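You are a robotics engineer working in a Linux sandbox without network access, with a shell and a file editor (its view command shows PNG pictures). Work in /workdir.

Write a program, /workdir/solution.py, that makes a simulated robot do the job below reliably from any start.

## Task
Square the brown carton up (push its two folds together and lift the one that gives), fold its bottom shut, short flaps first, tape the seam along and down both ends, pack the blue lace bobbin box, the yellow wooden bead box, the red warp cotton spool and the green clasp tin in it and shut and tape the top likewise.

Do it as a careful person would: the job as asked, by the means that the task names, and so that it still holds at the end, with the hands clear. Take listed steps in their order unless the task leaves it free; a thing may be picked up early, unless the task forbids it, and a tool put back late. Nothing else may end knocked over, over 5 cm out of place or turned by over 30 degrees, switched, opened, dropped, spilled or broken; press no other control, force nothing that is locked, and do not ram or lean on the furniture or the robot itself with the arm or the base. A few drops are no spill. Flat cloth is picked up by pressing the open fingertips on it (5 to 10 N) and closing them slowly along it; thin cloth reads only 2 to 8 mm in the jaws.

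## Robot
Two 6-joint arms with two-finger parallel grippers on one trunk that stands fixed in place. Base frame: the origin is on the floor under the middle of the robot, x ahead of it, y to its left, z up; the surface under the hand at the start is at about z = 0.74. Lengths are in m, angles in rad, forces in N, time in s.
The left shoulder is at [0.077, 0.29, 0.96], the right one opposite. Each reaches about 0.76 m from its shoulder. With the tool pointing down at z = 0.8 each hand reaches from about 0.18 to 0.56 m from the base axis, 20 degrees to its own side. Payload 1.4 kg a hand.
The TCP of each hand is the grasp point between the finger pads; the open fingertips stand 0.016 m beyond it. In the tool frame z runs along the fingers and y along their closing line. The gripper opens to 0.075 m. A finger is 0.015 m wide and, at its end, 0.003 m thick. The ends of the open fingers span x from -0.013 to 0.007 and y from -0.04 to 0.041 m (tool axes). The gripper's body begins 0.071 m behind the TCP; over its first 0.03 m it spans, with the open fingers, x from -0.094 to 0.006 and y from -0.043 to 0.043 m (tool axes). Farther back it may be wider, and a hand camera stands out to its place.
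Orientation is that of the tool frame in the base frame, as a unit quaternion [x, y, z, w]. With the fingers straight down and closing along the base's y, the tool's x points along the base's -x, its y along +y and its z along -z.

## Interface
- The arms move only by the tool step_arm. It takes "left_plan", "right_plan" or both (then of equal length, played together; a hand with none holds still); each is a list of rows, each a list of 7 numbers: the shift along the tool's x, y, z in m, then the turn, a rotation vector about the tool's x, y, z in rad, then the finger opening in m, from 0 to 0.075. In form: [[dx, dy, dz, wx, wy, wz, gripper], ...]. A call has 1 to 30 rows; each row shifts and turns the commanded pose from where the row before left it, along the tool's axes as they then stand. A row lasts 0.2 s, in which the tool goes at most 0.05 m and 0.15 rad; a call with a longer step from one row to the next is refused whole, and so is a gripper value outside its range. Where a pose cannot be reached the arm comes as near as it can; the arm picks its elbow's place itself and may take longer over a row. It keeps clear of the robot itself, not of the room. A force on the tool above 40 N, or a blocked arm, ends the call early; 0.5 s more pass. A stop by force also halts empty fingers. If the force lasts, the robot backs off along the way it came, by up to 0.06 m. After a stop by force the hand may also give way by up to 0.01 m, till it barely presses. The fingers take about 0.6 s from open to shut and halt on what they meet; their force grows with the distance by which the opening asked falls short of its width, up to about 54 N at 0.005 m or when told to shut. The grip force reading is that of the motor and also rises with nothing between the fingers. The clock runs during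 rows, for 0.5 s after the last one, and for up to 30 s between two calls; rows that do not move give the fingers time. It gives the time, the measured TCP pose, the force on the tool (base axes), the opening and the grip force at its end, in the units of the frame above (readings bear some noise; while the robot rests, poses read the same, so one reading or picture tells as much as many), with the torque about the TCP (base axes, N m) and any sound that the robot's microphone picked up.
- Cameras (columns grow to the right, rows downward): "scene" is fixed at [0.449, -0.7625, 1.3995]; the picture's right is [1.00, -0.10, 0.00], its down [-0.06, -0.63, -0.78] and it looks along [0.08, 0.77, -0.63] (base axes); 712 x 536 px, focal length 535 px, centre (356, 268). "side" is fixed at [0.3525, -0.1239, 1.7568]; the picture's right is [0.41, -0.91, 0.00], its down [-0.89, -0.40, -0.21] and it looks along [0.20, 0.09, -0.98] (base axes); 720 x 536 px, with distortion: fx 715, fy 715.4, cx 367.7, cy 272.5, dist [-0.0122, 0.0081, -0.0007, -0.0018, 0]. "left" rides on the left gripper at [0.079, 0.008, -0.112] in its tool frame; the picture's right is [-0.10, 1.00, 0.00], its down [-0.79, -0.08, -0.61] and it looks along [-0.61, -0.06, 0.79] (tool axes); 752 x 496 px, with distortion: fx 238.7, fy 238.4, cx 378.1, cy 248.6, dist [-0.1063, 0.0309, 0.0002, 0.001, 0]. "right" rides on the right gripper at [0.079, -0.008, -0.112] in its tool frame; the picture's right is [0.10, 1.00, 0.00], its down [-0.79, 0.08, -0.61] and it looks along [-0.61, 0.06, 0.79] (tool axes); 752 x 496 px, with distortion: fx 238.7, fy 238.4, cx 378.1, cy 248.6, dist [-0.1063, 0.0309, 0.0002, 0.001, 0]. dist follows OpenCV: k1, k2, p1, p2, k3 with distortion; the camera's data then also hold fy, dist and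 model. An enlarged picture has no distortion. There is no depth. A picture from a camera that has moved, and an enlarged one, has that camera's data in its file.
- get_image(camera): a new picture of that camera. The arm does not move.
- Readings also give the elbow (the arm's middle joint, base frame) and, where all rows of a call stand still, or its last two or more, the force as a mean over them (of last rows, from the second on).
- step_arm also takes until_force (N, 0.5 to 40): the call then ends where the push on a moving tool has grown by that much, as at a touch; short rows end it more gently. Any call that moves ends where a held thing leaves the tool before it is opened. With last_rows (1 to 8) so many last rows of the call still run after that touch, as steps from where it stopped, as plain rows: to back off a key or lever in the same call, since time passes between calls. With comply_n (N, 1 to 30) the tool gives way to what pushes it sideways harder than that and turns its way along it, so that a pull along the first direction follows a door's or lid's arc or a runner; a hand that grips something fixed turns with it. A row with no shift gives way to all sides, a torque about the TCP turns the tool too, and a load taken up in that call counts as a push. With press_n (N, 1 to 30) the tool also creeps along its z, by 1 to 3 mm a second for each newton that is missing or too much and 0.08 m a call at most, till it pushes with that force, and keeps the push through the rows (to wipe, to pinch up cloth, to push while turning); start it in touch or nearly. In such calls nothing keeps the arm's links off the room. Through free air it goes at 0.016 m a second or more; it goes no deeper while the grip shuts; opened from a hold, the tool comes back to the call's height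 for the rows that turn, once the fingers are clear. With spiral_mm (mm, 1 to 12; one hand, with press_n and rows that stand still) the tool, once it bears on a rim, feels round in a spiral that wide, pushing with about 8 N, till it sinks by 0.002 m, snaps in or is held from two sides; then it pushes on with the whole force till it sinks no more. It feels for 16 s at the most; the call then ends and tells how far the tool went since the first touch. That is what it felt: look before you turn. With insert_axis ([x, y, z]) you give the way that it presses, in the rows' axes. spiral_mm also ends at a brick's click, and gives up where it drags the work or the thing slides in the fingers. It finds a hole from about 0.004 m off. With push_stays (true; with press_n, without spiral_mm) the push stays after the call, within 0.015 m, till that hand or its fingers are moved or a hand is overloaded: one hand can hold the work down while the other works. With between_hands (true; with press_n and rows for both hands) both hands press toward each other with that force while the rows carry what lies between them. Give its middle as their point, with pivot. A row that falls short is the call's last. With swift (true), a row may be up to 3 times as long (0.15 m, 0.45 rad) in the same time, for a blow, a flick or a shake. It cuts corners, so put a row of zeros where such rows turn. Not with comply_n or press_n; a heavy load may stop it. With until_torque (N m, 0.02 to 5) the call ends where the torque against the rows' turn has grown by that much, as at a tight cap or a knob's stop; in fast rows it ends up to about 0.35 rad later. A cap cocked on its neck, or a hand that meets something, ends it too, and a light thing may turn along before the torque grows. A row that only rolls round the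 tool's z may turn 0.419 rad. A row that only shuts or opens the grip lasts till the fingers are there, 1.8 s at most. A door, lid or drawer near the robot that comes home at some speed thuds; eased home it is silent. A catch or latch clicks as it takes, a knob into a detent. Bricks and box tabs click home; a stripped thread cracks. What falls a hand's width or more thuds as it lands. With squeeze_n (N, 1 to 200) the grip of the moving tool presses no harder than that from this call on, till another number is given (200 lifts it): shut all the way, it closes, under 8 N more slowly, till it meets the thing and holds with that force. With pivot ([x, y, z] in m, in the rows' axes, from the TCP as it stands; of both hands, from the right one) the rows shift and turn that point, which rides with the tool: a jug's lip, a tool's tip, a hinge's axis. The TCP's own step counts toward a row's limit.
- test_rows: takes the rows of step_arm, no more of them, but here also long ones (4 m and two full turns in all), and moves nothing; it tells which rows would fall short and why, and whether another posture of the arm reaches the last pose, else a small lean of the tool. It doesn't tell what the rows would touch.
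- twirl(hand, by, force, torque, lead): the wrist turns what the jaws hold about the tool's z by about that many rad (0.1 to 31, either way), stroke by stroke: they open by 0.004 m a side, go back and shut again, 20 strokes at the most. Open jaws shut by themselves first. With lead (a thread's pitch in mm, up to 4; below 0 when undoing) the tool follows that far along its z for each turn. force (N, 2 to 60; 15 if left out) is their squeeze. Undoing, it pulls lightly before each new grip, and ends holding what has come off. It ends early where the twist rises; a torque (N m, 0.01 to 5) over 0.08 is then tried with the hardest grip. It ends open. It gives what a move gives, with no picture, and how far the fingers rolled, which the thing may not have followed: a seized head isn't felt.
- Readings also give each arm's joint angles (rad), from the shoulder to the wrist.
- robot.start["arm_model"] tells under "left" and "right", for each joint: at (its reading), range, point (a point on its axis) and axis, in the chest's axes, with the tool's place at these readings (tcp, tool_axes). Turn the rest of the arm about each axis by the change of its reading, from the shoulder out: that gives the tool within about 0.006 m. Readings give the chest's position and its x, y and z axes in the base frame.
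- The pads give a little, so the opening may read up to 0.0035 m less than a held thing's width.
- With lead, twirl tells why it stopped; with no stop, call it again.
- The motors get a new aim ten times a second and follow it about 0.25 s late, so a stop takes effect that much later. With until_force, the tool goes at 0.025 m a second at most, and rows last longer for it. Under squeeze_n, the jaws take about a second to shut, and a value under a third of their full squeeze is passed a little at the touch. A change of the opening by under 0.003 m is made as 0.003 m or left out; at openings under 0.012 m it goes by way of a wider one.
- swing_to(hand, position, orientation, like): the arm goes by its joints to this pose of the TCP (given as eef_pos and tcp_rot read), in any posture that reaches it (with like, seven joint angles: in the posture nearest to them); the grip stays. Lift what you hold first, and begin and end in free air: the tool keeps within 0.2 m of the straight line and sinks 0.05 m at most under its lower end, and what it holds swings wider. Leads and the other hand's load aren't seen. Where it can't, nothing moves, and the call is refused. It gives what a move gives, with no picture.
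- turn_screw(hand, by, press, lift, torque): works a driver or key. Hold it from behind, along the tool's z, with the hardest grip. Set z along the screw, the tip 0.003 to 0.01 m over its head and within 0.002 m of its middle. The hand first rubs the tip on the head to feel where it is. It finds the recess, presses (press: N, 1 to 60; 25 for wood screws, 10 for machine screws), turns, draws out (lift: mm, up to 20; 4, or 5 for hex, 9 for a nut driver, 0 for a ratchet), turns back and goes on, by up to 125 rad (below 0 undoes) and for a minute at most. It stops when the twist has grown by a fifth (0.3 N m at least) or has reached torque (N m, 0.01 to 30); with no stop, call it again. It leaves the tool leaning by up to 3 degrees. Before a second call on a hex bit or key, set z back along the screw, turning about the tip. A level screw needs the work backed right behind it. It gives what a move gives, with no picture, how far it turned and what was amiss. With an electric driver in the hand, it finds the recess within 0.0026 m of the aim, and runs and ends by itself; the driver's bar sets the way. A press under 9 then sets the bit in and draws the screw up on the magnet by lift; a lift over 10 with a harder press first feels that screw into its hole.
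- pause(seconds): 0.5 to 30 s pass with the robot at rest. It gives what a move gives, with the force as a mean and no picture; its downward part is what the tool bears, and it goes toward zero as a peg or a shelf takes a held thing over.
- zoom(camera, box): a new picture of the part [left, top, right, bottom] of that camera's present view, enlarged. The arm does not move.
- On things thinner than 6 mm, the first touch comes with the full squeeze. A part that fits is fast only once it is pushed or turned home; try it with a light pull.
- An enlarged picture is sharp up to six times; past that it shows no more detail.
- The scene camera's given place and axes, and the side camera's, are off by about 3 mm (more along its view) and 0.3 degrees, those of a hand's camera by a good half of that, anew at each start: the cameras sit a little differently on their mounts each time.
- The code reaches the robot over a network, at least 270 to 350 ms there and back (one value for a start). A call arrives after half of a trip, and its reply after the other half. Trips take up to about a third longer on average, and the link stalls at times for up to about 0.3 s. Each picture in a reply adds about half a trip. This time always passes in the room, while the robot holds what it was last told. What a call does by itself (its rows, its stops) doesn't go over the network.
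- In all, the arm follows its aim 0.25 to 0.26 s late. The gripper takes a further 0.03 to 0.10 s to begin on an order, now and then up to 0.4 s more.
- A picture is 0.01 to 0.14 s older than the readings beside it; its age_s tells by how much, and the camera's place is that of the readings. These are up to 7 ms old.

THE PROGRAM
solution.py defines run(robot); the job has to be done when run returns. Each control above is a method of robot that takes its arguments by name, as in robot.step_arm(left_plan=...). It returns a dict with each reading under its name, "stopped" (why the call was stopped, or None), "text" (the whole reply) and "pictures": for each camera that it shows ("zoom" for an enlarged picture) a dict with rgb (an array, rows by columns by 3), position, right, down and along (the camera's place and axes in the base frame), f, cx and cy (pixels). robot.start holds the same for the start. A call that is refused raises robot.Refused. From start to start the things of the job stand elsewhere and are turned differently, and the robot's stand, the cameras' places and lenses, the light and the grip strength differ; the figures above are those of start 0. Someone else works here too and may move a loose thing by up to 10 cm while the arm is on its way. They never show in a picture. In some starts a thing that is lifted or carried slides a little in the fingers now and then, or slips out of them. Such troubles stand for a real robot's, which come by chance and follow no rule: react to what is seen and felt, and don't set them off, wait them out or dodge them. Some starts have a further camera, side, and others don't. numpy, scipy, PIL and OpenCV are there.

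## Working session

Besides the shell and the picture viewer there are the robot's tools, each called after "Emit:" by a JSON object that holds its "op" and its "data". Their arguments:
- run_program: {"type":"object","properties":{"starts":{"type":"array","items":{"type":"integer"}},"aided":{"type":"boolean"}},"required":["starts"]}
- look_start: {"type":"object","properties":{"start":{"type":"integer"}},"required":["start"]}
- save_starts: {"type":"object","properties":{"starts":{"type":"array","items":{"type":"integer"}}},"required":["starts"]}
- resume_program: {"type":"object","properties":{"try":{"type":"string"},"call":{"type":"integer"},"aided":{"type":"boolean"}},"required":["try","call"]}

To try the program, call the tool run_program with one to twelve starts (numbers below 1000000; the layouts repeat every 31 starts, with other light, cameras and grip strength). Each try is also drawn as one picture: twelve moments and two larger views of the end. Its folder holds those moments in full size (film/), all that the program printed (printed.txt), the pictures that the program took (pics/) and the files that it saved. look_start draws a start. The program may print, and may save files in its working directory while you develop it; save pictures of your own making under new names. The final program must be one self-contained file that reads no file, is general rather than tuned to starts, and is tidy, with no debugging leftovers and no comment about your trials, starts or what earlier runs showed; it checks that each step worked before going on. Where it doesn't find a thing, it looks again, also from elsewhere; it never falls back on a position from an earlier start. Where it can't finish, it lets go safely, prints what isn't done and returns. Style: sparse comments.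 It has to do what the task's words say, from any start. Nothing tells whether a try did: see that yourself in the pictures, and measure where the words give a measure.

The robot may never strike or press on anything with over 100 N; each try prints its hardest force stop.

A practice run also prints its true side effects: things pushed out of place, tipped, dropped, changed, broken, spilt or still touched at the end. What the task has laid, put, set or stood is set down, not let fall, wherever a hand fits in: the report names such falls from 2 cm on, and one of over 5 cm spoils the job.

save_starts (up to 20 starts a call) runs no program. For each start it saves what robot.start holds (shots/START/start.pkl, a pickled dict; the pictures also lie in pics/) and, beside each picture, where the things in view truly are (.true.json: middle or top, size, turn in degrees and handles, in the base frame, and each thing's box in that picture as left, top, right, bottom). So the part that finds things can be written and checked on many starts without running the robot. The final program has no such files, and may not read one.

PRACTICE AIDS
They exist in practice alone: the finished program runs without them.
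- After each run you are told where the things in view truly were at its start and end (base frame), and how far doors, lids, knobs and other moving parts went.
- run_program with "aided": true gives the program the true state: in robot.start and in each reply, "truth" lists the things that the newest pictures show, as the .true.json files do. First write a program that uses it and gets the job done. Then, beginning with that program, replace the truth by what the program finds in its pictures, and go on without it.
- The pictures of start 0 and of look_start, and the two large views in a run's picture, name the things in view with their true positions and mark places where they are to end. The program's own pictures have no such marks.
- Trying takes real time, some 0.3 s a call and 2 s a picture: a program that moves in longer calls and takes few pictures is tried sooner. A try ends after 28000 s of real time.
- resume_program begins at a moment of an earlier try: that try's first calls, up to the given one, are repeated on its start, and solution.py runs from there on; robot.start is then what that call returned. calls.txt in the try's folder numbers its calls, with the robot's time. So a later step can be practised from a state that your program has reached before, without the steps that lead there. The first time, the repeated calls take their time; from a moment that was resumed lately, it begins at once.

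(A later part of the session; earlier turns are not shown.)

```bash
cd /workdir; cat > stat.py <<'E'
import json,pickle,numpy as np
names=set()
for s in range(31):
    d=pickle.load(open(f'shots/{s}/start.pkl','rb'))
    th={}
    for c in d['pictures']:
        for t in json.load(open(f'shots/{s}/pics/000_{c}.true.json'))['things']:
            th[t['name']]=t
    names|=set(th)
    c=th.get('brown carton back wall')
    ax=c['axis']
    print(s,'S' if 'side' in d['pictures'] else '-',np.round(d['pictures']['scene']['position'],2),'bw',c['centre'],round(np.degrees(np.arctan2(-ax[1],-ax[0]))),end=' ')
    print(' '.join(f"{n[:3]}({t['centre'][0]:.2f},{t['centre'][1]:.2f},{t.get('yaw')})" for n,t in sorted(th.items()) if not n.startswith('brown') and not n.startswith('door')))
print(names)
E
mv stat.py st.py; python3 st.py
```

```text
0 S [ 0.45 -0.76  1.4 ] bw [0.583, -0.255, 0.75] 30 blu(0.44,0.22,-117.0) gre(0.68,-0.05,-70.0) red(0.57,0.26,95.0) yel(0.54,0.14,-2.0)
1 S [ 0.34 -0.68  1.57] bw [0.416, -0.253, 0.75] -10 blu(0.45,0.21,10.0) gre(0.53,0.12,14.0) red(0.37,0.14,-70.0) yel(0.62,0.05,-94.0)
2 S [ 0.21 -0.6   1.51] bw [0.333, -0.136, 0.75] -37 blu(0.32,0.30,145.0) gre(0.48,0.27,-60.0) red(0.42,0.18,88.0) yel(0.55,0.17,-116.0)
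3 S [ 0.23 -1.    1.58] bw [0.523, -0.194, 0.75] 15 blu(0.41,0.13,-137.0) gre(0.50,0.24,-32.0) red(0.56,0.11,-31.0) yel(0.70,0.04,40.0)
4 S [ 0.37 -0.76  1.41] bw [0.494, -0.27, 0.75] -11 blu(0.64,0.07,88.0) gre(0.55,0.24,-101.0) red(0.44,0.15,-101.0) yel(0.66,0.19,109.0)
5 S [-0.13 -1.3   1.75] bw [0.413, -0.235, 0.75] -17 blu(0.41,0.17,71.0) gre(0.54,0.20,111.0) red(0.55,0.10,39.0) yel(0.64,-0.00,157.0)
6 S [ 0.16 -0.7   1.36] bw [0.445, -0.19, 0.75] 0 blu(0.37,0.21,80.0) gre(0.47,0.11,-9.0) red(0.58,0.09,24.0) yel(0.63,0.24,33.0)
7 S [ 0.15 -0.85  1.88] bw [0.495, -0.29, 0.75] 0 blu(0.33,0.07,-85.0) gre(0.46,0.21,23.0) red(0.53,-0.00,175.0) yel(0.61,0.13,71.0)
8 S [ 0.27 -0.69  1.32] bw [0.428, -0.165, 0.75] -27 blu(0.48,0.26,-93.0) gre(0.42,0.13,24.0) red(0.68,0.24,-90.0) yel(0.57,0.17,-28.0)
9 S [ 0.18 -1.04  1.59] bw [0.507, -0.204, 0.75] 40 blu(0.32,0.10,-13.0) gre(0.61,0.03,39.0) red(0.46,0.13,-90.0) yel(0.35,0.19,14.0)
10 S [ 0.3  -0.8   1.43] bw [0.445, -0.264, 0.75] 15 blu(0.42,0.16,-23.0) gre(0.66,0.02,-102.0) red(0.62,0.12,-64.0) yel(0.48,0.04,31.0)
11 S [ 0.   -0.65  1.34] bw [0.413, -0.191, 0.75] 28 blu(0.34,0.13,88.0) gre(0.43,0.09,-116.0) red(0.41,0.25,-138.0) yel(0.51,0.15,-101.0)
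12 S [ 0.33 -0.61  1.54] bw [0.431, -0.273, 0.75] -14 blu(0.64,0.04,-128.0) gre(0.49,0.28,159.0) red(0.63,0.24,159.0) yel(0.52,0.07,40.0)
13 S [ 0.1  -0.54  1.42] bw [0.47, -0.155, 0.75] -6 blu(0.74,0.23,-136.0) gre(0.57,0.17,-127.0) red(0.36,0.24,152.0) yel(0.55,0.38,141.0)
14 S [0.76 0.42 1.54] bw [0.517, -0.217, 0.75] -1 blu(0.43,0.11,13.0) gre(0.42,0.20,7.0) red(0.61,-0.44,-1.0) red(0.70,0.19,-1.0) yel(0.54,0.11,-75.0)
15 S [ 0.21 -0.65  1.55] bw [0.426, -0.208, 0.75] -18 blu(0.31,0.17,81.0) gre(0.52,0.21,-103.0) red(0.42,0.13,-64.0) yel(0.59,0.20,-84.0)
16 S [ 0.34 -0.72  1.34] bw [0.504, -0.245, 0.75] -4 blu(0.46,0.17,-130.0) gre(0.60,0.07,-155.0) red(0.62,0.30,109.0) yel(0.60,0.17,-123.0)
17 S [-0.23 -0.95  1.51] bw [0.446, -0.283, 0.75] 25 blu(0.38,0.10,76.0) gre(0.55,0.14,13.0) red(0.47,-0.50,16.0) red(0.62,-0.10,-52.0) yel(0.48,0.03,-54.0)
18 S [ 0.23 -0.72  1.52] bw [0.419, -0.257, 0.75] -59 blu(0.36,0.07,94.0) gre(0.41,0.19,-77.0) red(0.54,0.13,-39.0) yel(0.58,0.02,20.0)
19 S [-0.06 -0.81  1.4 ] bw [0.249, -0.291, 0.75] -63 blu(0.62,0.06,108.0) gre(0.48,0.02,-154.0) red(0.34,-0.00,-71.0) yel(0.57,-0.07,-60.0)
20 S [ 0.18 -0.58  1.53] bw [0.526, -0.186, 0.75] 38 blu(0.39,0.22,-151.0) gre(0.45,0.12,43.0) red(0.60,0.13,-28.0) yel(0.58,0.24,-93.0)
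21 S [ 0.19 -0.65  1.4 ] bw [0.495, -0.14, 0.75] 0 blu(0.37,0.20,99.0) gre(0.68,0.20,8.0) red(0.51,0.15,149.0) yel(0.52,0.28,-80.0)
22 S [ 0.23 -0.76  1.82] bw [0.409, -0.224, 0.75] 9 blu(0.36,0.19,101.0) gre(0.60,0.30,81.0) red(0.50,0.13,-48.0) yel(0.38,0.34,86.0)
23 S [ 0.09 -0.59  1.33] bw [0.399, -0.143, 0.75] 2 blu(0.33,0.26,-83.0) gre(0.65,0.12,12.0) red(0.50,0.29,161.0) yel(0.46,0.37,-13.0)
24 S [ 0.71 -0.44  1.62] bw [0.395, -0.24, 0.75] 0 blu(0.35,0.22,-176.0) gre(0.49,0.20,-168.0) red(0.41,-0.49,10.0) red(0.26,0.11,-59.0) yel(0.60,0.14,-154.0)
25 S [ 0.62 -0.58  1.48] bw [0.431, -0.199, 0.75] 11 blu(0.41,0.27,134.0) gre(0.56,0.23,-91.0) red(0.39,0.16,-52.0) yel(0.58,0.13,-104.0)
26 S [ 0.63 -0.55  1.54] bw [0.534, -0.125, 0.75] 68 blu(0.34,0.32,39.0) gre(0.60,0.25,48.0) red(0.46,0.13,41.0) yel(0.51,0.25,67.0)
27 S [ 0.79 -0.66  1.37] bw [0.462, -0.084, 0.75] -3 blu(0.44,0.24,-130.0) gre(0.72,0.13,-51.0) red(0.54,0.26,105.0) yel(0.66,0.26,-20.0)
28 S [ 0.71 -0.39  1.6 ] bw [0.515, -0.184, 0.75] 10 blu(0.38,0.17,-75.0) gre(0.38,0.30,79.0) red(0.51,-0.42,-11.0) red(0.46,0.12,93.0) yel(0.61,0.33,-130.0)
29 S [ 0.66 -0.52  1.63] bw [0.573, -0.007, 0.75] 105 blu(0.34,0.20,-113.0) gre(0.42,0.35,96.0) red(0.54,-0.38,11.0) red(0.56,0.25,-72.0) yel(0.45,0.24,31.0)
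30 S [ 0.14 -0.68  1.43] bw [0.302, -0.115, 0.75] -3 blu(0.36,0.20,11.0) gre(0.43,0.31,-46.0) red(0.54,0.26,150.0) yel(0.49,0.11,-91.0)
{'brown carton back top flap', 'door', 'brown carton left bottom flap', 'brown carton right top flap', 'brown carton front bottom flap', 'brown carton left wall', 'yellow wooden bead box', 'door lever', 'red tape gun', 'brown carton right wall', 'red warp cotton spool', 'blue lace bobbin box', 'brown carton inside', 'brown carton', 'brown carton back wall', 'green clasp tin', 'brown carton front top flap', 'brown carton left top flap', 'brown carton right bottom flap', 'brown carton back bottom flap'}
```

```bash
cd /workdir; python3 - <<'E'
from PIL import Image
import os,json,pickle
W=Image.new('RGB',(4*500,4*376))
for k,i in enumerate([13,14,17,18,19,20,21,22,23,24,25,26,27,28,29,30]):
    im=Image.open(f'shots/{i}/pics/000_scene.png').resize((500,376),Image.LANCZOS)
    W.paste(im,((k%4)*500,(k//4)*376))
W.save('/tmp/m.png')
for s in [14,17,24,28,29]:
    for c in ['scene','side','right','left']:
        for t in json.load(open(f'shots/{s}/pics/000_{c}.true.json'))['things']:
            if 'gun' in t['name']: print(s,c,t)
E
```

```text
14 scene {'name': 'red tape gun', 'centre': [0.614, -0.442, 0.769], 'size': [0.307, 0.125, 0.058], 'yaw': -1.0, 'tilt': 0, 'foot_top_z': [0.74, 0.798], 'handles': [[0.521, -0.458, 0.769]], 'box': [40, 68, 225, 162]}
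14 side {'name': 'red tape gun', 'centre': [0.614, -0.442, 0.769], 'size': [0.307, 0.125, 0.058], 'yaw': -1.0, 'tilt': 0, 'foot_top_z': [0.74, 0.798], 'handles': [[0.521, -0.458, 0.769]], 'box': [567, 96, 639, 216]}
14 right {'name': 'red tape gun', 'centre': [0.614, -0.442, 0.769], 'size': [0.307, 0.125, 0.058], 'yaw': -1.0, 'tilt': 0, 'foot_top_z': [0.74, 0.798], 'handles': [[0.521, -0.458, 0.769]], 'box': [170, 205, 239, 316]}
14 left {'name': 'red tape gun', 'centre': [0.614, -0.442, 0.769], 'size': [0.307, 0.125, 0.058], 'yaw': -1.0, 'tilt': 0, 'foot_top_z': [0.74, 0.798], 'handles': [[0.521, -0.458, 0.769]], 'box': [90, 263, 197, 354]}
17 scene {'name': 'red tape gun', 'centre': [0.465, -0.5, 0.769], 'size': [0.307, 0.125, 0.058], 'yaw': 16.0, 'tilt': 0, 'foot_top_z': [0.74, 0.798], 'handles': [[0.38, -0.542, 0.769]], 'box': [497, 349, 623, 491]}
17 side {'name': 'red tape gun', 'centre': [0.465, -0.5, 0.769], 'size': [0.307, 0.125, 0.058], 'yaw': 16.0, 'tilt': 0, 'foot_top_z': [0.74, 0.798], 'handles': [[0.38, -0.542, 0.769]], 'box': [428, 106, 480, 149]}
17 right {'name': 'red tape gun', 'centre': [0.465, -0.5, 0.769], 'size': [0.307, 0.125, 0.058], 'yaw': 16.0, 'tilt': 0, 'foot_top_z': [0.74, 0.798], 'handles': [[0.38, -0.542, 0.769]], 'box': [93, 134, 262, 286]}
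17 left {'name': 'red tape gun', 'centre': [0.465, -0.5, 0.769], 'size': [0.307, 0.125, 0.058], 'yaw': 16.0, 'tilt': 0, 'foot_top_z': [0.74, 0.798], 'handles': [[0.38, -0.542, 0.769]], 'box': [4, 203, 184, 323]}
24 scene {'name': 'red tape gun', 'centre': [0.414, -0.486, 0.769], 'size': [0.307, 0.125, 0.058], 'yaw': 10.0, 'tilt': 0, 'foot_top_z': [0.74, 0.798], 'handles': [[0.325, -0.519, 0.769]], 'box': [109, 439, 261, 536]}
24 side {'name': 'red tape gun', 'centre': [0.414, -0.486, 0.769], 'size': [0.307, 0.125, 0.058], 'yaw': 10.0, 'tilt': 0, 'foot_top_z': [0.74, 0.798], 'handles': [[0.325, -0.519, 0.769]], 'box': [612, 209, 711, 398]}
24 right {'name': 'red tape gun', 'centre': [0.414, -0.486, 0.769], 'size': [0.307, 0.125, 0.058], 'yaw': 10.0, 'tilt': 0, 'foot_top_z': [0.74, 0.798], 'handles': [[0.325, -0.519, 0.769]], 'box': [-265, -46, 184, 286]}
24 left {'name': 'red tape gun', 'centre': [0.414, -0.486, 0.769], 'size': [0.307, 0.125, 0.058], 'yaw': 10.0, 'tilt': 0, 'foot_top_z': [0.74, 0.798], 'handles': [[0.325, -0.519, 0.769]], 'box': [-727, 90, 77, 408]}
28 scene {'name': 'red tape gun', 'centre': [0.512, -0.419, 0.769], 'size': [0.307, 0.125, 0.058], 'yaw': -11.0, 'tilt': 0, 'foot_top_z': [0.74, 0.798], 'handles': [[0.417, -0.419, 0.769]], 'box': [118, 503, 253, 536]}
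28 side {'name': 'red tape gun', 'centre': [0.512, -0.419, 0.769], 'size': [0.307, 0.125, 0.058], 'yaw': -11.0, 'tilt': 0, 'foot_top_z': [0.74, 0.798], 'handles': [[0.417, -0.419, 0.769]], 'box': [509, 58, 583, 149]}
28 right {'name': 'red tape gun', 'centre': [0.512, -0.419, 0.769], 'size': [0.307, 0.125, 0.058], 'yaw': -11.0, 'tilt': 0, 'foot_top_z': [0.74, 0.798], 'handles': [[0.417, -0.419, 0.769]], 'box': [135, 167, 236, 322]}
28 left {'name': 'red tape gun', 'centre': [0.512, -0.419, 0.769], 'size': [0.307, 0.125, 0.058], 'yaw': -11.0, 'tilt': 0, 'foot_top_z': [0.74, 0.798], 'handles': [[0.417, -0.419, 0.769]], 'box': [57, 217, 179, 313]}
29 scene {'name': 'red tape gun', 'centre': [0.537, -0.378, 0.769], 'size': [0.307, 0.125, 0.058], 'yaw': 11.0, 'tilt': 0, 'foot_top_z': [0.74, 0.798], 'handles': [[0.448, -0.413, 0.769]], 'box': [224, 424, 412, 530]}
29 side {'name': 'red tape gun', 'centre': [0.537, -0.378, 0.769], 'size': [0.307, 0.125, 0.058], 'yaw': 11.0, 'tilt': 0, 'foot_top_z': [0.74, 0.798], 'handles': [[0.448, -0.413, 0.769]], 'box': [435, 432, 599, 548]}
29 right {'name': 'red tape gun', 'centre': [0.537, -0.378, 0.769], 'size': [0.307, 0.125, 0.058], 'yaw': 11.0, 'tilt': 0, 'foot_top_z': [0.74, 0.798], 'handles': [[0.448, -0.413, 0.769]], 'box': [118, 178, 244, 336]}
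29 left {'name': 'red tape gun', 'centre': [0.537, -0.378, 0.769], 'size': [0.307, 0.125, 0.058], 'yaw': 11.0, 'tilt': 0, 'foot_top_z': [0.74, 0.798], 'handles': [[0.448, -0.413, 0.769]], 'box': [-87, 235, 147, 370]}
```

View /tmp/m.png

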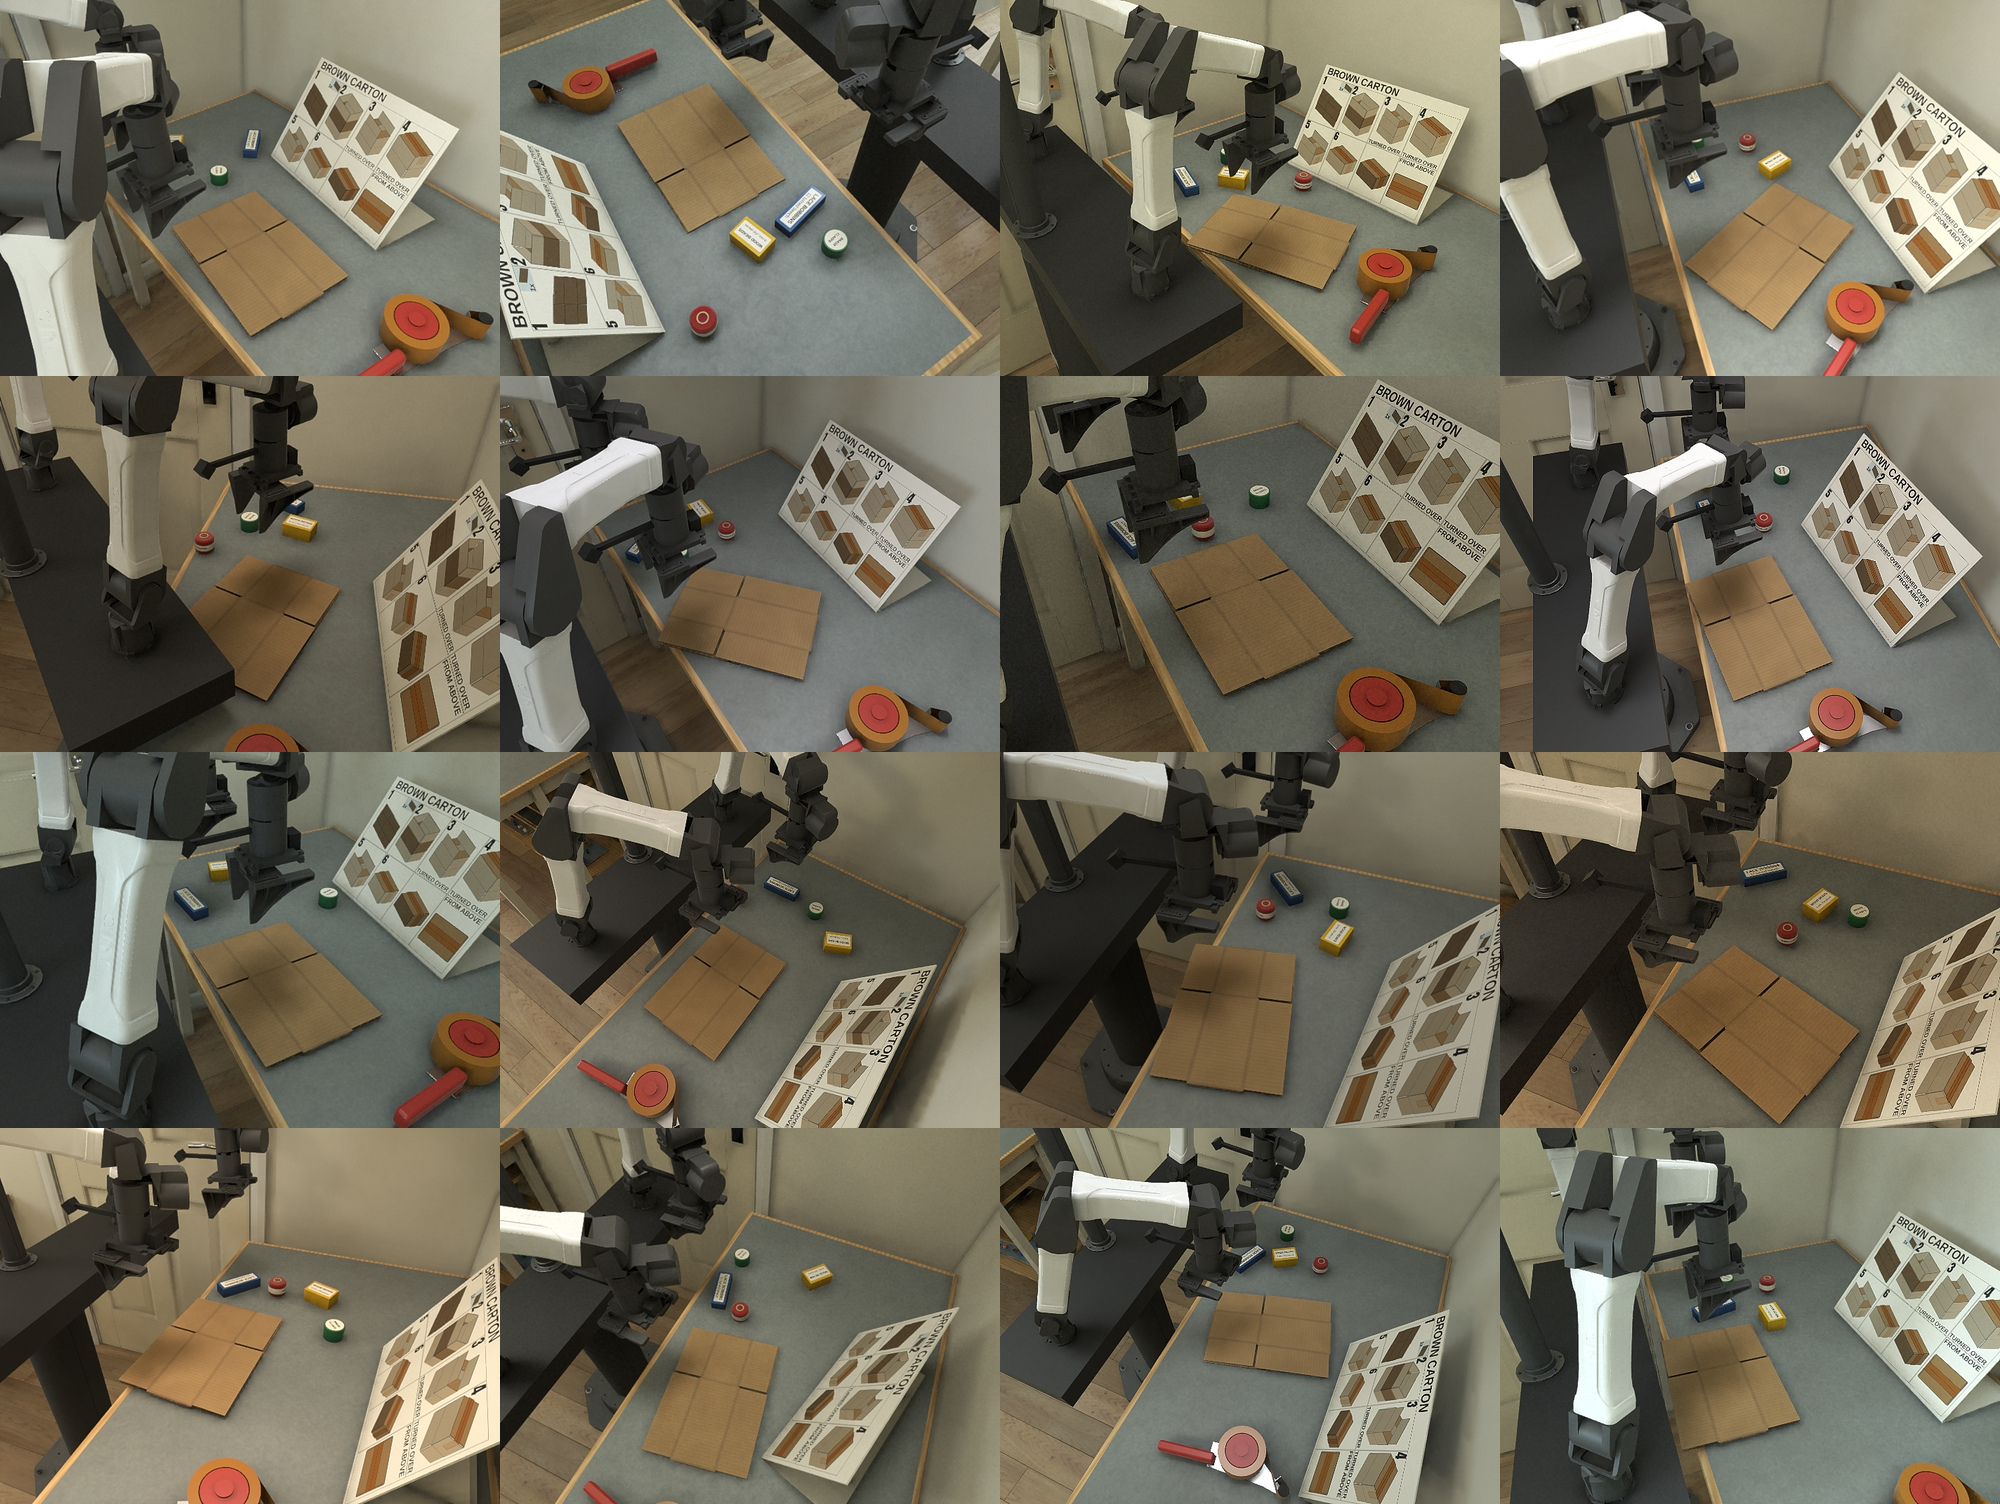

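```bash
cd /workdir; cat > solution.py <<'E'
import numpy as np
from PIL import Image
def run(robot):
    print([m for m in dir(robot) if not m.startswith('_')])
    def z(cam, box, name):
        r = robot.zoom(camera=cam, box=box)
        p = r['pictures']['zoom']
        print(name, p['rgb'].shape, {k:v for k,v in p.items() if k!='rgb'}, r['text'])
        Image.fromarray(p['rgb']).save(name+'.png')
    z('scene',[410,80,680,330],'board')
    z('scene',[470,330,650,500],'gun')
    z('right',[80,120,280,300],'gun2')
    r=robot.get_image(camera='side'); print(r['text'], r.keys())
    r=robot.step_arm(right_plan=[[0,0,0,0,0,0,0.0]]*3); print(r['text'], r.keys(), r['pictures'].keys())
    r=robot.test_rows(right_plan=[[-0.5,0,0,0,0,0,0.0]]); print(r)
E
```

```text
(no output)
```

Emit:
{"op": "run_program", "data": {"starts": [17]}}

```text
start 17: the program ran to its end; ended at 5 s after 6 calls; force stops 0; side effects: none; picture: runs/004_start17/film.png
truly, at the start (base frame, m): brown carton middle [0.387, -0.157, 0.741], turned -65.0 degrees; blue lace bobbin box middle [0.375, 0.101, 0.754], turned 76.0 degrees; brown carton inside top [0.346, -0.176, 0.813], turned -65.0 degrees; yellow wooden bead box middle [0.484, 0.027, 0.758], turned -54.0 degrees; red warp cotton spool middle [0.619, -0.105, 0.761], turned -52.0 degrees; green clasp tin middle [0.545, 0.135, 0.757], turned 13.0 degrees; brown carton front bottom flap middle [0.309, -0.193, 0.741], turned to 0.0 degrees (shut 90.0, open 0.0); brown carton left bottom flap middle [0.3, -0.164, 0.747], turned to 0.0 degrees (shut 90.0, open 0.0); brown carton back bottom flap middle [0.369, -0.32, 0.75], turned to 0.0 degrees (shut 90.0, open 0.0); brown carton left wall middle [0.374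, -0.129, 0.747], turned to 2.0 degrees (shut 90.0, open 0.0); brown carton back wall middle [0.446, -0.283, 0.75], turned to 178.0 degrees (shut 90.0, open 0.0); brown carton right bottom flap middle [0.385, -0.345, 0.744], turned to -0.0 degrees (shut 90.0, open 0.0); brown carton left top flap middle [0.448, -0.095, 0.747], turned to 0.0 degrees (shut 90.0, open 0.0); brown carton front top flap middle [0.464, -0.12, 0.741], turned to 0.0 degrees (shut 90.0, open 0.0); brown carton back top flap middle [0.523, -0.247, 0.75], turned to 0.0 degrees (shut 90.0, open 0.0); red tape gun middle [0.465, -0.5, 0.769], turned 16.0 degrees
truly, at the end (base frame, m): brown carton middle [0.387, -0.157, 0.741], turned -65.0 degrees; blue lace bobbin box middle [0.375, 0.101, 0.754], turned 76.0 degrees; brown carton inside top [0.346, -0.176, 0.813], turned -65.0 degrees; yellow wooden bead box middle [0.484, 0.027, 0.758], turned -54.0 degrees; red warp cotton spool middle [0.619, -0.105, 0.761], turned -52.0 degrees; green clasp tin middle [0.545, 0.135, 0.757], turned 13.0 degrees; brown carton front bottom flap middle [0.309, -0.193, 0.741], turned to 0.0 degrees (shut 90.0, open 0.0); brown carton left bottom flap middle [0.3, -0.164, 0.747], turned to 0.0 degrees (shut 90.0, open 0.0); brown carton back bottom flap middle [0.369, -0.32, 0.75], turned to 0.0 degrees (shut 90.0, open 0.0); brown carton left wall middle [0.374, -0.129, 0.747], turned to 2.0 degrees (shut 90.0, open 0.0); brown carton back wall middle [0.446, -0.283, 0.75], turned to 178.0 degrees (shut 90.0, open 0.0); brown carton right bottom flap middle [0.385, -0.345, 0.744], turned to -0.0 degrees (shut 90.0, open 0.0); brown carton left top flap middle [0.448, -0.095, 0.747], turned to 0.0 degrees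 (shut 90.0, open 0.0); brown carton front top flap middle [0.464, -0.12, 0.741], turned to 0.0 degrees (shut 90.0, open 0.0); brown carton back top flap middle [0.523, -0.247, 0.75], turned to 0.0 degrees (shut 90.0, open 0.0); red tape gun middle [0.465, -0.5, 0.769], turned 16.0 degrees
truly, parts that move: brown carton front bottom flap turns from 90 (shut) to 0 (open) degrees: 0 at the start, 0 to 0 on the way, 0 at the end; brown carton left bottom flap turns from 90 (shut) to 0 (open) degrees: 0 at the start, 0 to 0 on the way, 0 at the end; brown carton back bottom flap turns from 90 (shut) to 0 (open) degrees: 0 at the start, 0 to 0 on the way, 0 at the end; brown carton left wall turns from 90 (shut) to 0 (open) degrees: 2 at the start, 2 to 2 on the way, 2 at the end; brown carton back wall turns from 90 (shut) to 0 (open) degrees: 178 at the start, 178 to 178 on the way, 178 at the end; brown carton right bottom flap turns from 90 (shut) to 0 (open) degrees: -0 at the start, -0 to -0 on the way, -0 at the end; brown carton left top flap turns from 90 (shut) to 0 (open) degrees: 0 at the start, 0 to 0 on the way, 0 at the end; brown carton front top flap turns from 90 (shut) to 0 (open) degrees: 0 at the start, 0 to 0 on the way, 0 at the end
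ong': array([ 0.5168,  0.66  , -0.5453]), 'f': 1578.7, 'cx': -49.2, 'cy': 403.1, 'age_s': 0.118} 2.14 times; it has an f, cx and cy of its own
gun (536, 712, 3) {'position': array([-0.227 , -0.9451,  1.5116]), 'right': array([ 0.7873, -0.6166,  0.    ]), 'down': array([-0.3362, -0.4293, -0.8382]), 'along': array([ 0.5168,  0.66  , -0.5453]), 'f': 2321.6, 'cx': -287.2, 'cy': -195.5, 'age_s': 0.099} 3.15 times; it has an f, cx and cy of its own
gun2 (497, 752, 3) {'position': array([ 0.2368, -0.2437,  1.0651]), 'right': array([-0.1023,  0.9948,  0.0075]), 'down': array([0.7873, 0.0763, 0.6119]), 'along': array([ 0.6081,  0.0685, -0.7909]), 'f': 600.6, 'cx': 916.0, 'cy': 354.6, 'age_s': 0.093} 2.52 times; it has an f, cx and cy of its own
taken dict_keys(['stopped', 'text', 'taken', 'pictures'])
time: 4.3
left_eef_pos: [0.2657, 0.0564, 0.9522]
left_tcp_rot: [0.003, 1.0, 0.0, -0.003]
left_ft_force: [-0.3, 0.4, 0.0]
left_mean force: [-0.31, 0.24, -0.09]
left_moment: [0.02, 0.04, -0.01]
left_opening: 0.075
left_gripper_force: 0.0
left_joint angles: [0.771, 0.302, 0.0, 1.587, 1.257, 1.566, 0.763]
left_elbow: [0.1309, 0.231, 1.212]
right_eef_pos: [0.316, -0.2357, 0.9517]
right_tcp_rot: [-0.003, 1.0, 0.004, -0.001]
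right_ft_force: [0.5, 0.1, -0.3]
right_mean force: [-0.15, 0.06, -0.16]
right_moment: [0.03, 0.0, 0.02]
right_opening: 0.0
right_gripper_force: 43.9
right_joint angles: [0.208, 0.138, 0.0, 1.789, 1.213, 1.564, 0.204]
right_elbow: [0.1151, -0.288, 1.2211]
right joints allow a turn about the tool's z of: [1.92, -2.443]
chest position: [-0.0001, 0.0001, 0.96]
chest axes: [[1.0, 0.0, 0.0], [0.0, 1.0, 0.0], [0.0, 0.0, 1.0]] dict_keys(['stopped', 'text', 'time', 'left_eef_pos', 'left_tcp_rot', 'left_ft_force', 'left_mean force', 'left_moment', 'left_opening', 'left_gripper_force', 'left_joint angles', 'left_elbow', 'right_eef_pos', 'right_tcp_rot', 'right_ft_force', 'right_mean force', 'right_moment', 'right_opening', 'right_gripper_force', 'right_joint angles', 'right_elbow', "right joints allow a turn about the tool's z of", 'chest position', 'chest axes', 'pictures']) dict_keys([])
{'stopped': None, 'text': 'right hand would fall short: row 1 (row 1: joint 4 at its end (1 is at the shoulder); short by 0.343 m and 0.0 rad; no clear posture reaches the last pose from here)', 'right hand would fall short': 'row 1 (row 1: joint 4 at its end (1 is at the shoulder); short by 0.343 m and 0.0 rad; no clear posture reaches the last pose from here)', 'pictures': {}}
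```

```bash
cd /workdir; ls -R runs/004_start17 | head -40; head -c 600 runs/004_start17/printed.txt; cat runs/004_start17/calls.txt
```

```text
runs/004_start17:
board.png
calls.txt
film
film.png
gun.png
gun2.png
pics
printed.txt
solution.py

runs/004_start17/film:
00_0s.png
01_0s.png
02_0s.png
03_0s.png
04_0s.png
05_0s.png
06_5s.png
07_5s.png
08_5s.png
09_5s.png
10_5s.png
11_5s.png

runs/004_start17/pics:
000_left.json
000_left.png
000_right.json
000_right.png
000_scene.json
000_scene.png
000_side.json
000_side.png
001_zoom.json
001_zoom.png
002_zoom.json
002_zoom.png
003_zoom.json
003_zoom.png
['Refused', 'start']
board (536, 712, 3) {'position': array([-0.227 , -0.9451,  1.5116]), 'right': array([ 0.7873, -0.6166,  0.    ]), 'down': array([-0.3362, -0.4293, -0.8382]), 'along': array([ 0.5168,  0.66  , -0.5453]), 'f': 1578.7, 'cx': -49.2, 'cy': 403.1, 'age_s': 0.118} 2.14 times; it has an f, cx and cy of its own
gun (536, 712, 3) {'position': array([-0.227 , -0.9451,  1.5116]), 'right': array([ 0.7873, -0.6166,  0.    ]), 'down': array([-0.3362, -0.4293, -0.8382]), 'along': array([ 0.5168,  0.66  , -0.5453]), 'f': 2321.6, 'cx': -287.2, 'cy': -195.5, 'age_s': 0.099} 3.15 times; it ha1 0.2 s zoom
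2 0.9 s zoom
3 1.6 s zoom
4 2.3 s get_image
5 4.3 s step_arm
6 4.6 s test_rows
```

View /workdir/runs/004_start17/board.png

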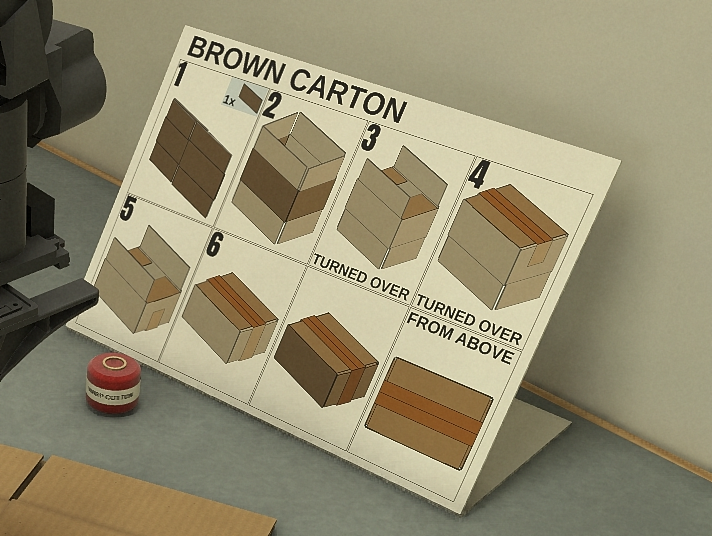

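View /workdir/runs/004_start17/gun.png

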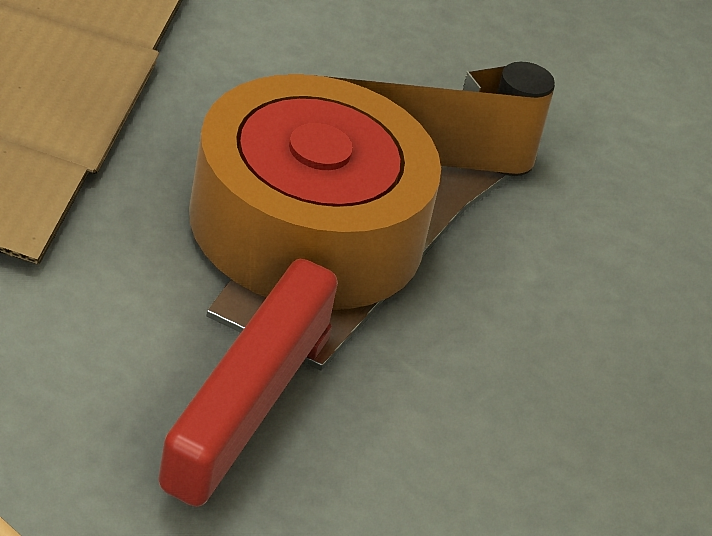

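View /workdir/runs/004_start17/gun2.png

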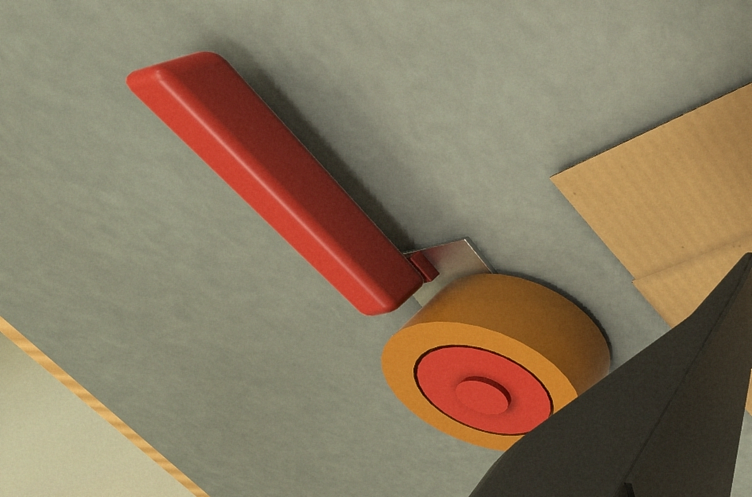

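View /workdir/runs/004_start17/film.png

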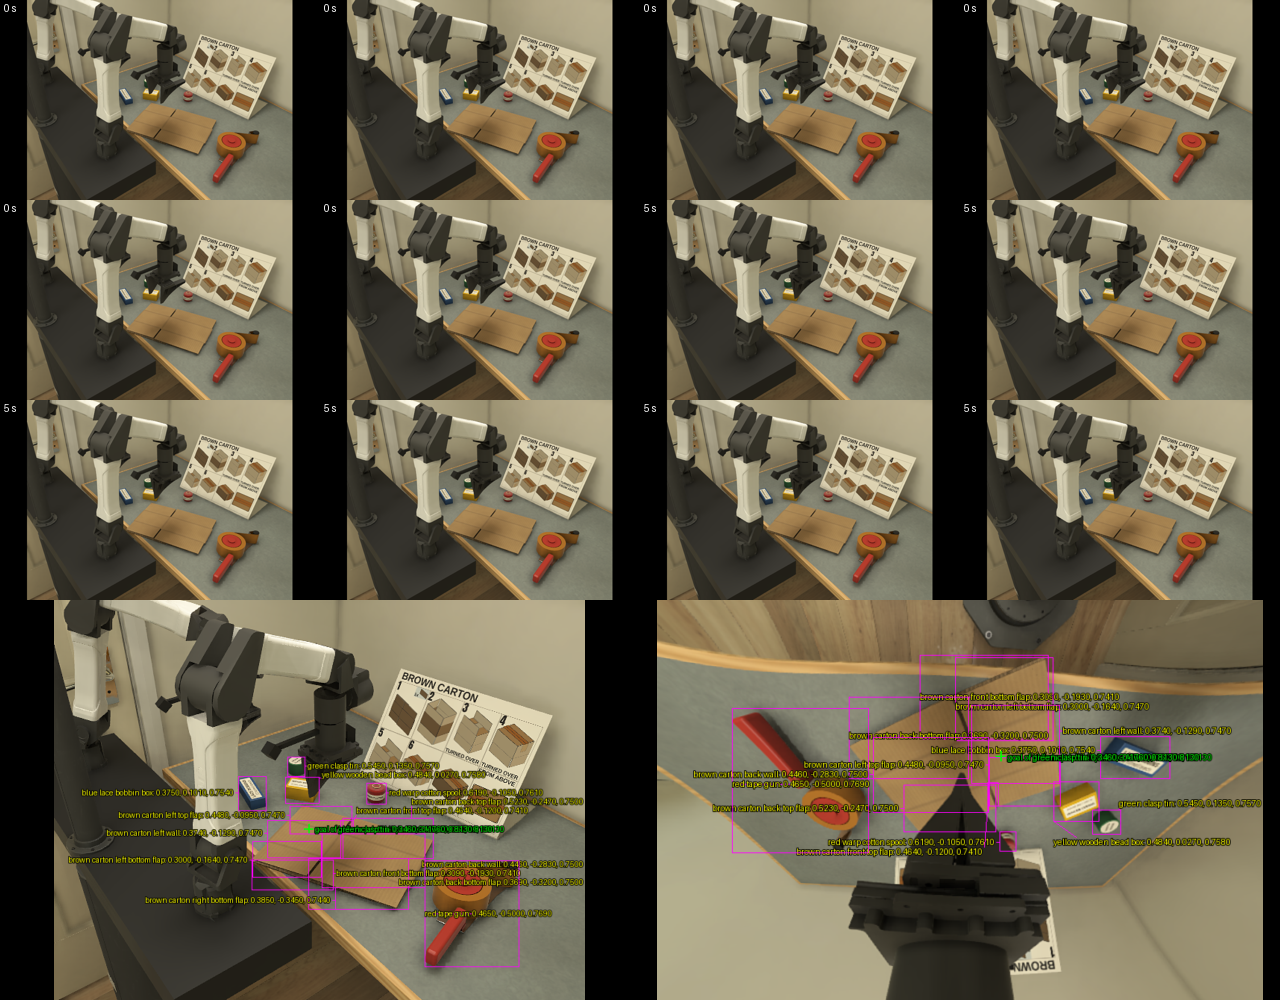

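```bash
cd /workdir; mkdir -p dev; cat > dev/base.py <<'E'
import numpy as np
import cv2
from scipy.spatial.transform import Rotation as Rot

TABLE = 0.74
UP = np.array([0.0, 0.0, 1.0])
rad = np.radians


def vec(*a):
    return np.array(a, float)


def unit(v):
    v = np.asarray(v, float)
    return v / np.linalg.norm(v)


def rot(axis, angle):
    return Rot.from_rotvec(unit(axis) * angle).as_matrix()


def frame(z, x):
    """Tool axes with the fingers along z and the camera side as near to x as can be."""
    z = unit(z)
    x = unit(np.asarray(x, float) - z * (z @ x))
    return np.column_stack([x, np.cross(z, x), z])


def heading(a):
    return vec(np.cos(a), np.sin(a), 0)
E
cat > dev/kin.py <<'E'
import numpy as np,pickle
from base import *
def fk(model,q,chest=vec(0,0,0.96),allf=False):
    R=np.eye(3);t=np.zeros(3);pts=[]
    for a,p,q0,qi in zip(model['axis'],model['point'],model['at'],q):
        a=np.array(a);p=np.array(p)
        pts.append((R@p+t+chest,R@a))
        if np.linalg.norm(a)<.5: continue
        r=rot(a,qi-q0)
        t=R@(p-r@p)+t;R=R@r
    P=R@np.array(model['tcp'])+t+chest; Q=R@np.array(model['tool_axes']).T
    return (P,Q,pts) if allf else (P,Q)
if __name__=='__main__':
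    np.set_printoptions(precision=4,suppress=True)
    for s in [0,5,17]:
        d=pickle.load(open(f'/workdir/shots/{s}/start.pkl','rb'))
        for h in ['left','right']:
            m=d['arm_model'][h]
            P,Q,pts=fk(m,[0,0,0,np.pi/2,0,np.pi/2,0],allf=True)
            print(s,h,P,Q.T.ravel())
            if s==0:
                for p in pts: print('   ',*p)
E
cd dev; python3 kin.py
```

```text
0 left [0.5653 0.3    1.2401] [ 0.0001  0.0001 -1.      0.      1.      0.0001  1.     -0.      0.    ]
    [0.06   0.3    0.9191] [ 0.  0. -1.]
    [0.08 0.3  0.96] [0. 1. 0.]
    [0.08 0.3  0.96] [0. 0. 0.]
    [0.08  0.3   1.224] [0. 1. 0.]
    [0.325 0.3   1.284] [0. 1. 0.]
    [0.399  0.3    1.3235] [-0.0001  0.      1.    ]
    [0.4343 0.3    1.284 ] [-1.  0. -0.]
0 right [ 0.5653 -0.3001  1.24  ] [-0.0002  0.0001 -1.      0.      1.      0.0001  1.     -0.0001 -0.0002]
    [ 0.06   -0.3     0.9191] [0. 0. 1.]
    [ 0.08   -0.2999  0.96  ] [0. 1. 0.]
    [ 0.08   -0.2999  0.96  ] [0. 0. 0.]
    [ 0.08   -0.2999  1.224 ] [0. 1. 0.]
    [ 0.325 -0.3    1.284] [ 0.  1. -0.]
    [ 0.399  -0.3     1.3235] [-0.0001  0.     -1.    ]
    [ 0.4343 -0.3     1.284 ] [ 1.     -0.0001 -0.0002]
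5 left [0.5654 0.3    1.24  ] [-0.     -0.0001 -1.      0.0001  1.     -0.0001  1.     -0.0001 -0.    ]
5 right [ 0.5652 -0.3     1.24  ] [ 0.     -0.0001 -1.     -0.      1.     -0.0001  1.      0.      0.0001]
17 left [0.5653 0.3    1.2401] [ 0.0002  0.0001 -1.     -0.0001  1.      0.0001  1.      0.0002  0.0001]
17 right [ 0.5654 -0.3     1.24  ] [ 0.     -0.     -1.      0.0001  1.     -0.      1.     -0.      0.    ]
```

```bash
cd /workdir; cat >> dev/kin.py <<'E'

LO=vec(-2.583,-1.536,0.035,-1.536,0.035,-2.059);HI=vec(3.019,2.059,3.054,1.536,3.107,2.059)
def ik(hand,p,R):
    s=1 if hand=='right' else -1
    w=p-0.044*R[:,0]-0.1663*R[:,2]-vec(0.06,-0.3*s,0.96)
    az=np.arctan2(w[1],w[0]); r=np.hypot(w[0],w[1])
    L=rot(UP,-az)@R
    z=L[:,2]
    yaw=np.arcsin(np.clip(z[1],-1,1)); pitch=np.arctan2(-z[2],z[0])
    if pitch<-2: pitch+=2*np.pi
    B=rot([0,1,0],pitch)@rot(UP,yaw)@np.array([[0,0,1],[0,1,0],[-1,0,0.]])
    M=B.T@L; roll=np.arctan2(M[1,0],M[0,0])
    a=r-0.02-0.074*np.cos(pitch); b=w[2]+0.074*np.sin(pitch)
    d=np.hypot(a,b); l1=0.264;l2=np.hypot(.245,.06)
    c=(d*d-l1*l1-l2*l2)/(2*l1*l2)
    over=max(0,d-(l1+l2))
    e=np.arccos(np.clip(c,-1,1))
    q3=e+np.arctan2(.06,.245)
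    q2=np.arctan2(a,b)-np.arctan2(l2*np.sin(e),l1+l2*np.cos(e))
    q4=pitch-q2-q3+np.pi/2
    q=vec(s*az,q2,q3,q4,np.pi/2-s*yaw,s*roll)
    m=min(np.min(q-LO),np.min(HI-q),(l1+l2-d)*10)
    return q,m
if __name__=='__main__':
    for h in ['left','right']:
        m=d['arm_model'][h]
        q=[0.3,0.5,0,1.2,0.7,2.0,-0.6]
        print(ik(h,*fk(m,q)))
E
cd dev; python3 kin.py | tail -2
cat > motion.py <<'E'


HANDS = ('left', 'right')


class Pose:
    def __init__(self, p, R):
        self.p = np.array(p, float)
        self.R = np.array(R, float)

    def __mul__(self, o):
        return Pose(self.p + self.R @ o.p, self.R @ o.R)

    def __call__(self, x):
        return np.asarray(x, float) @ self.R.T + self.p

    def inv(self):
        return Pose(-self.R.T @ self.p, self.R.T)

    def shifted(self, d):
        return Pose(self.p + d, self.R)

    def turned(self, axis, angle, about=None):
        r = rot(axis, angle)
        c = self.p if about is None else np.asarray(about, float)
        return Pose(c + r @ (self.p - c), r @ self.R)

    def toward(self, o, t):
        w = Rot.from_matrix(self.R.T @ o.R).as_rotvec()
        return Pose(self.p + t * (o.p - self.p), self.R @ Rot.from_rotvec(t * w).as_matrix())

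    def gap(self, o):
        return np.linalg.norm(o.p - self.p), Rot.from_matrix(self.R.T @ o.R).magnitude()
E
cat > exp1.py <<'E'
from PIL import Image
np.set_printoptions(precision=4,suppress=True,linewidth=200)
def meas(r,h): return Pose(r[h+'_eef_pos'],Rot.from_quat(r[h+'_tcp_rot']).as_matrix())
def run(robot):
    r=robot.start
    def z(cam, box, name):
        r = robot.zoom(camera=cam, box=box)
    def go(h,cur,T,g,step=0.03,**k):
        d,a=cur.gap(T); n=int(max(1,np.ceil(d/step),np.ceil(a/0.14)))
        rows=[];last=cur
        for i in range(1,n+1):
            P=cur.toward(T,i/n); D=last.inv()*P; last=P
            rows.append([*D.p,*Rot.from_matrix(D.R).as_rotvec(),g])
        r=robot.step_arm(**{h+'_plan':[[float(x) for x in w] for w in rows]},**k)
        M=meas(r,h)
        print(h,'t',r['time'],'err',M.p-T.p,Rot.from_matrix(M.R@T.R.T).as_rotvec(),r[h+'_ft_force'],r['stopped'])
        return r
    z('side',[420,400,620,536],'g')
    z('scene',[215,410,425,536],'g')
    D=frame([0,0,-1],[-1,0,0])
    cur=meas(r,'right')
    for T in [Pose([0.45,-0.3,0.95],D),Pose([0.45,-0.3,0.95],D),Pose([0.45,-0.3,0.95],D),Pose([0.35,-0.3,0.85],D),Pose([0.35,-0.3,0.85],D),Pose([0.45,-0.3,0.95],D),Pose([0.35,-0.3,0.85],D),Pose([0.45,-0.3,0.95],D),Pose([0.6,-0.38,0.93],frame([0.5,0,-1],[-1,0,0]))]:
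        r=go('right',cur,T,0.075); cur=T
    robot.get_image(camera='right')
    z('right',[300,150,480,300],'g')
    T=Pose([0.66,-0.30,0.85],frame([0.6,-0.5,-1],[-1,0,0]))
    r=go('right',cur,T,0.075); cur=T
    robot.get_image(camera='right')
    T=Pose([0.5,-0.45,1.0],frame([1,0,0],[0,0,-1]))
    r=go('right',cur,T,0.075); cur=T
    robot.get_image(camera='scene');robot.get_image(camera='side')
E
cat > build.sh <<'E'
#!/bin/bash
cd /workdir/dev; cat base.py motion.py "$@" > ../solution.py
E
chmod +x build.sh; ./build.sh exp1.py
```

```text
(array([ 0.3   ,  0.5   ,  1.2   ,  0.7   ,  2.0001, -0.6   ]), np.float64(0.5828990175673454))
(array([ 0.2999,  0.5002,  1.1997,  0.7001,  2.    , -0.6001]), np.float64(0.5824461644089812))
```

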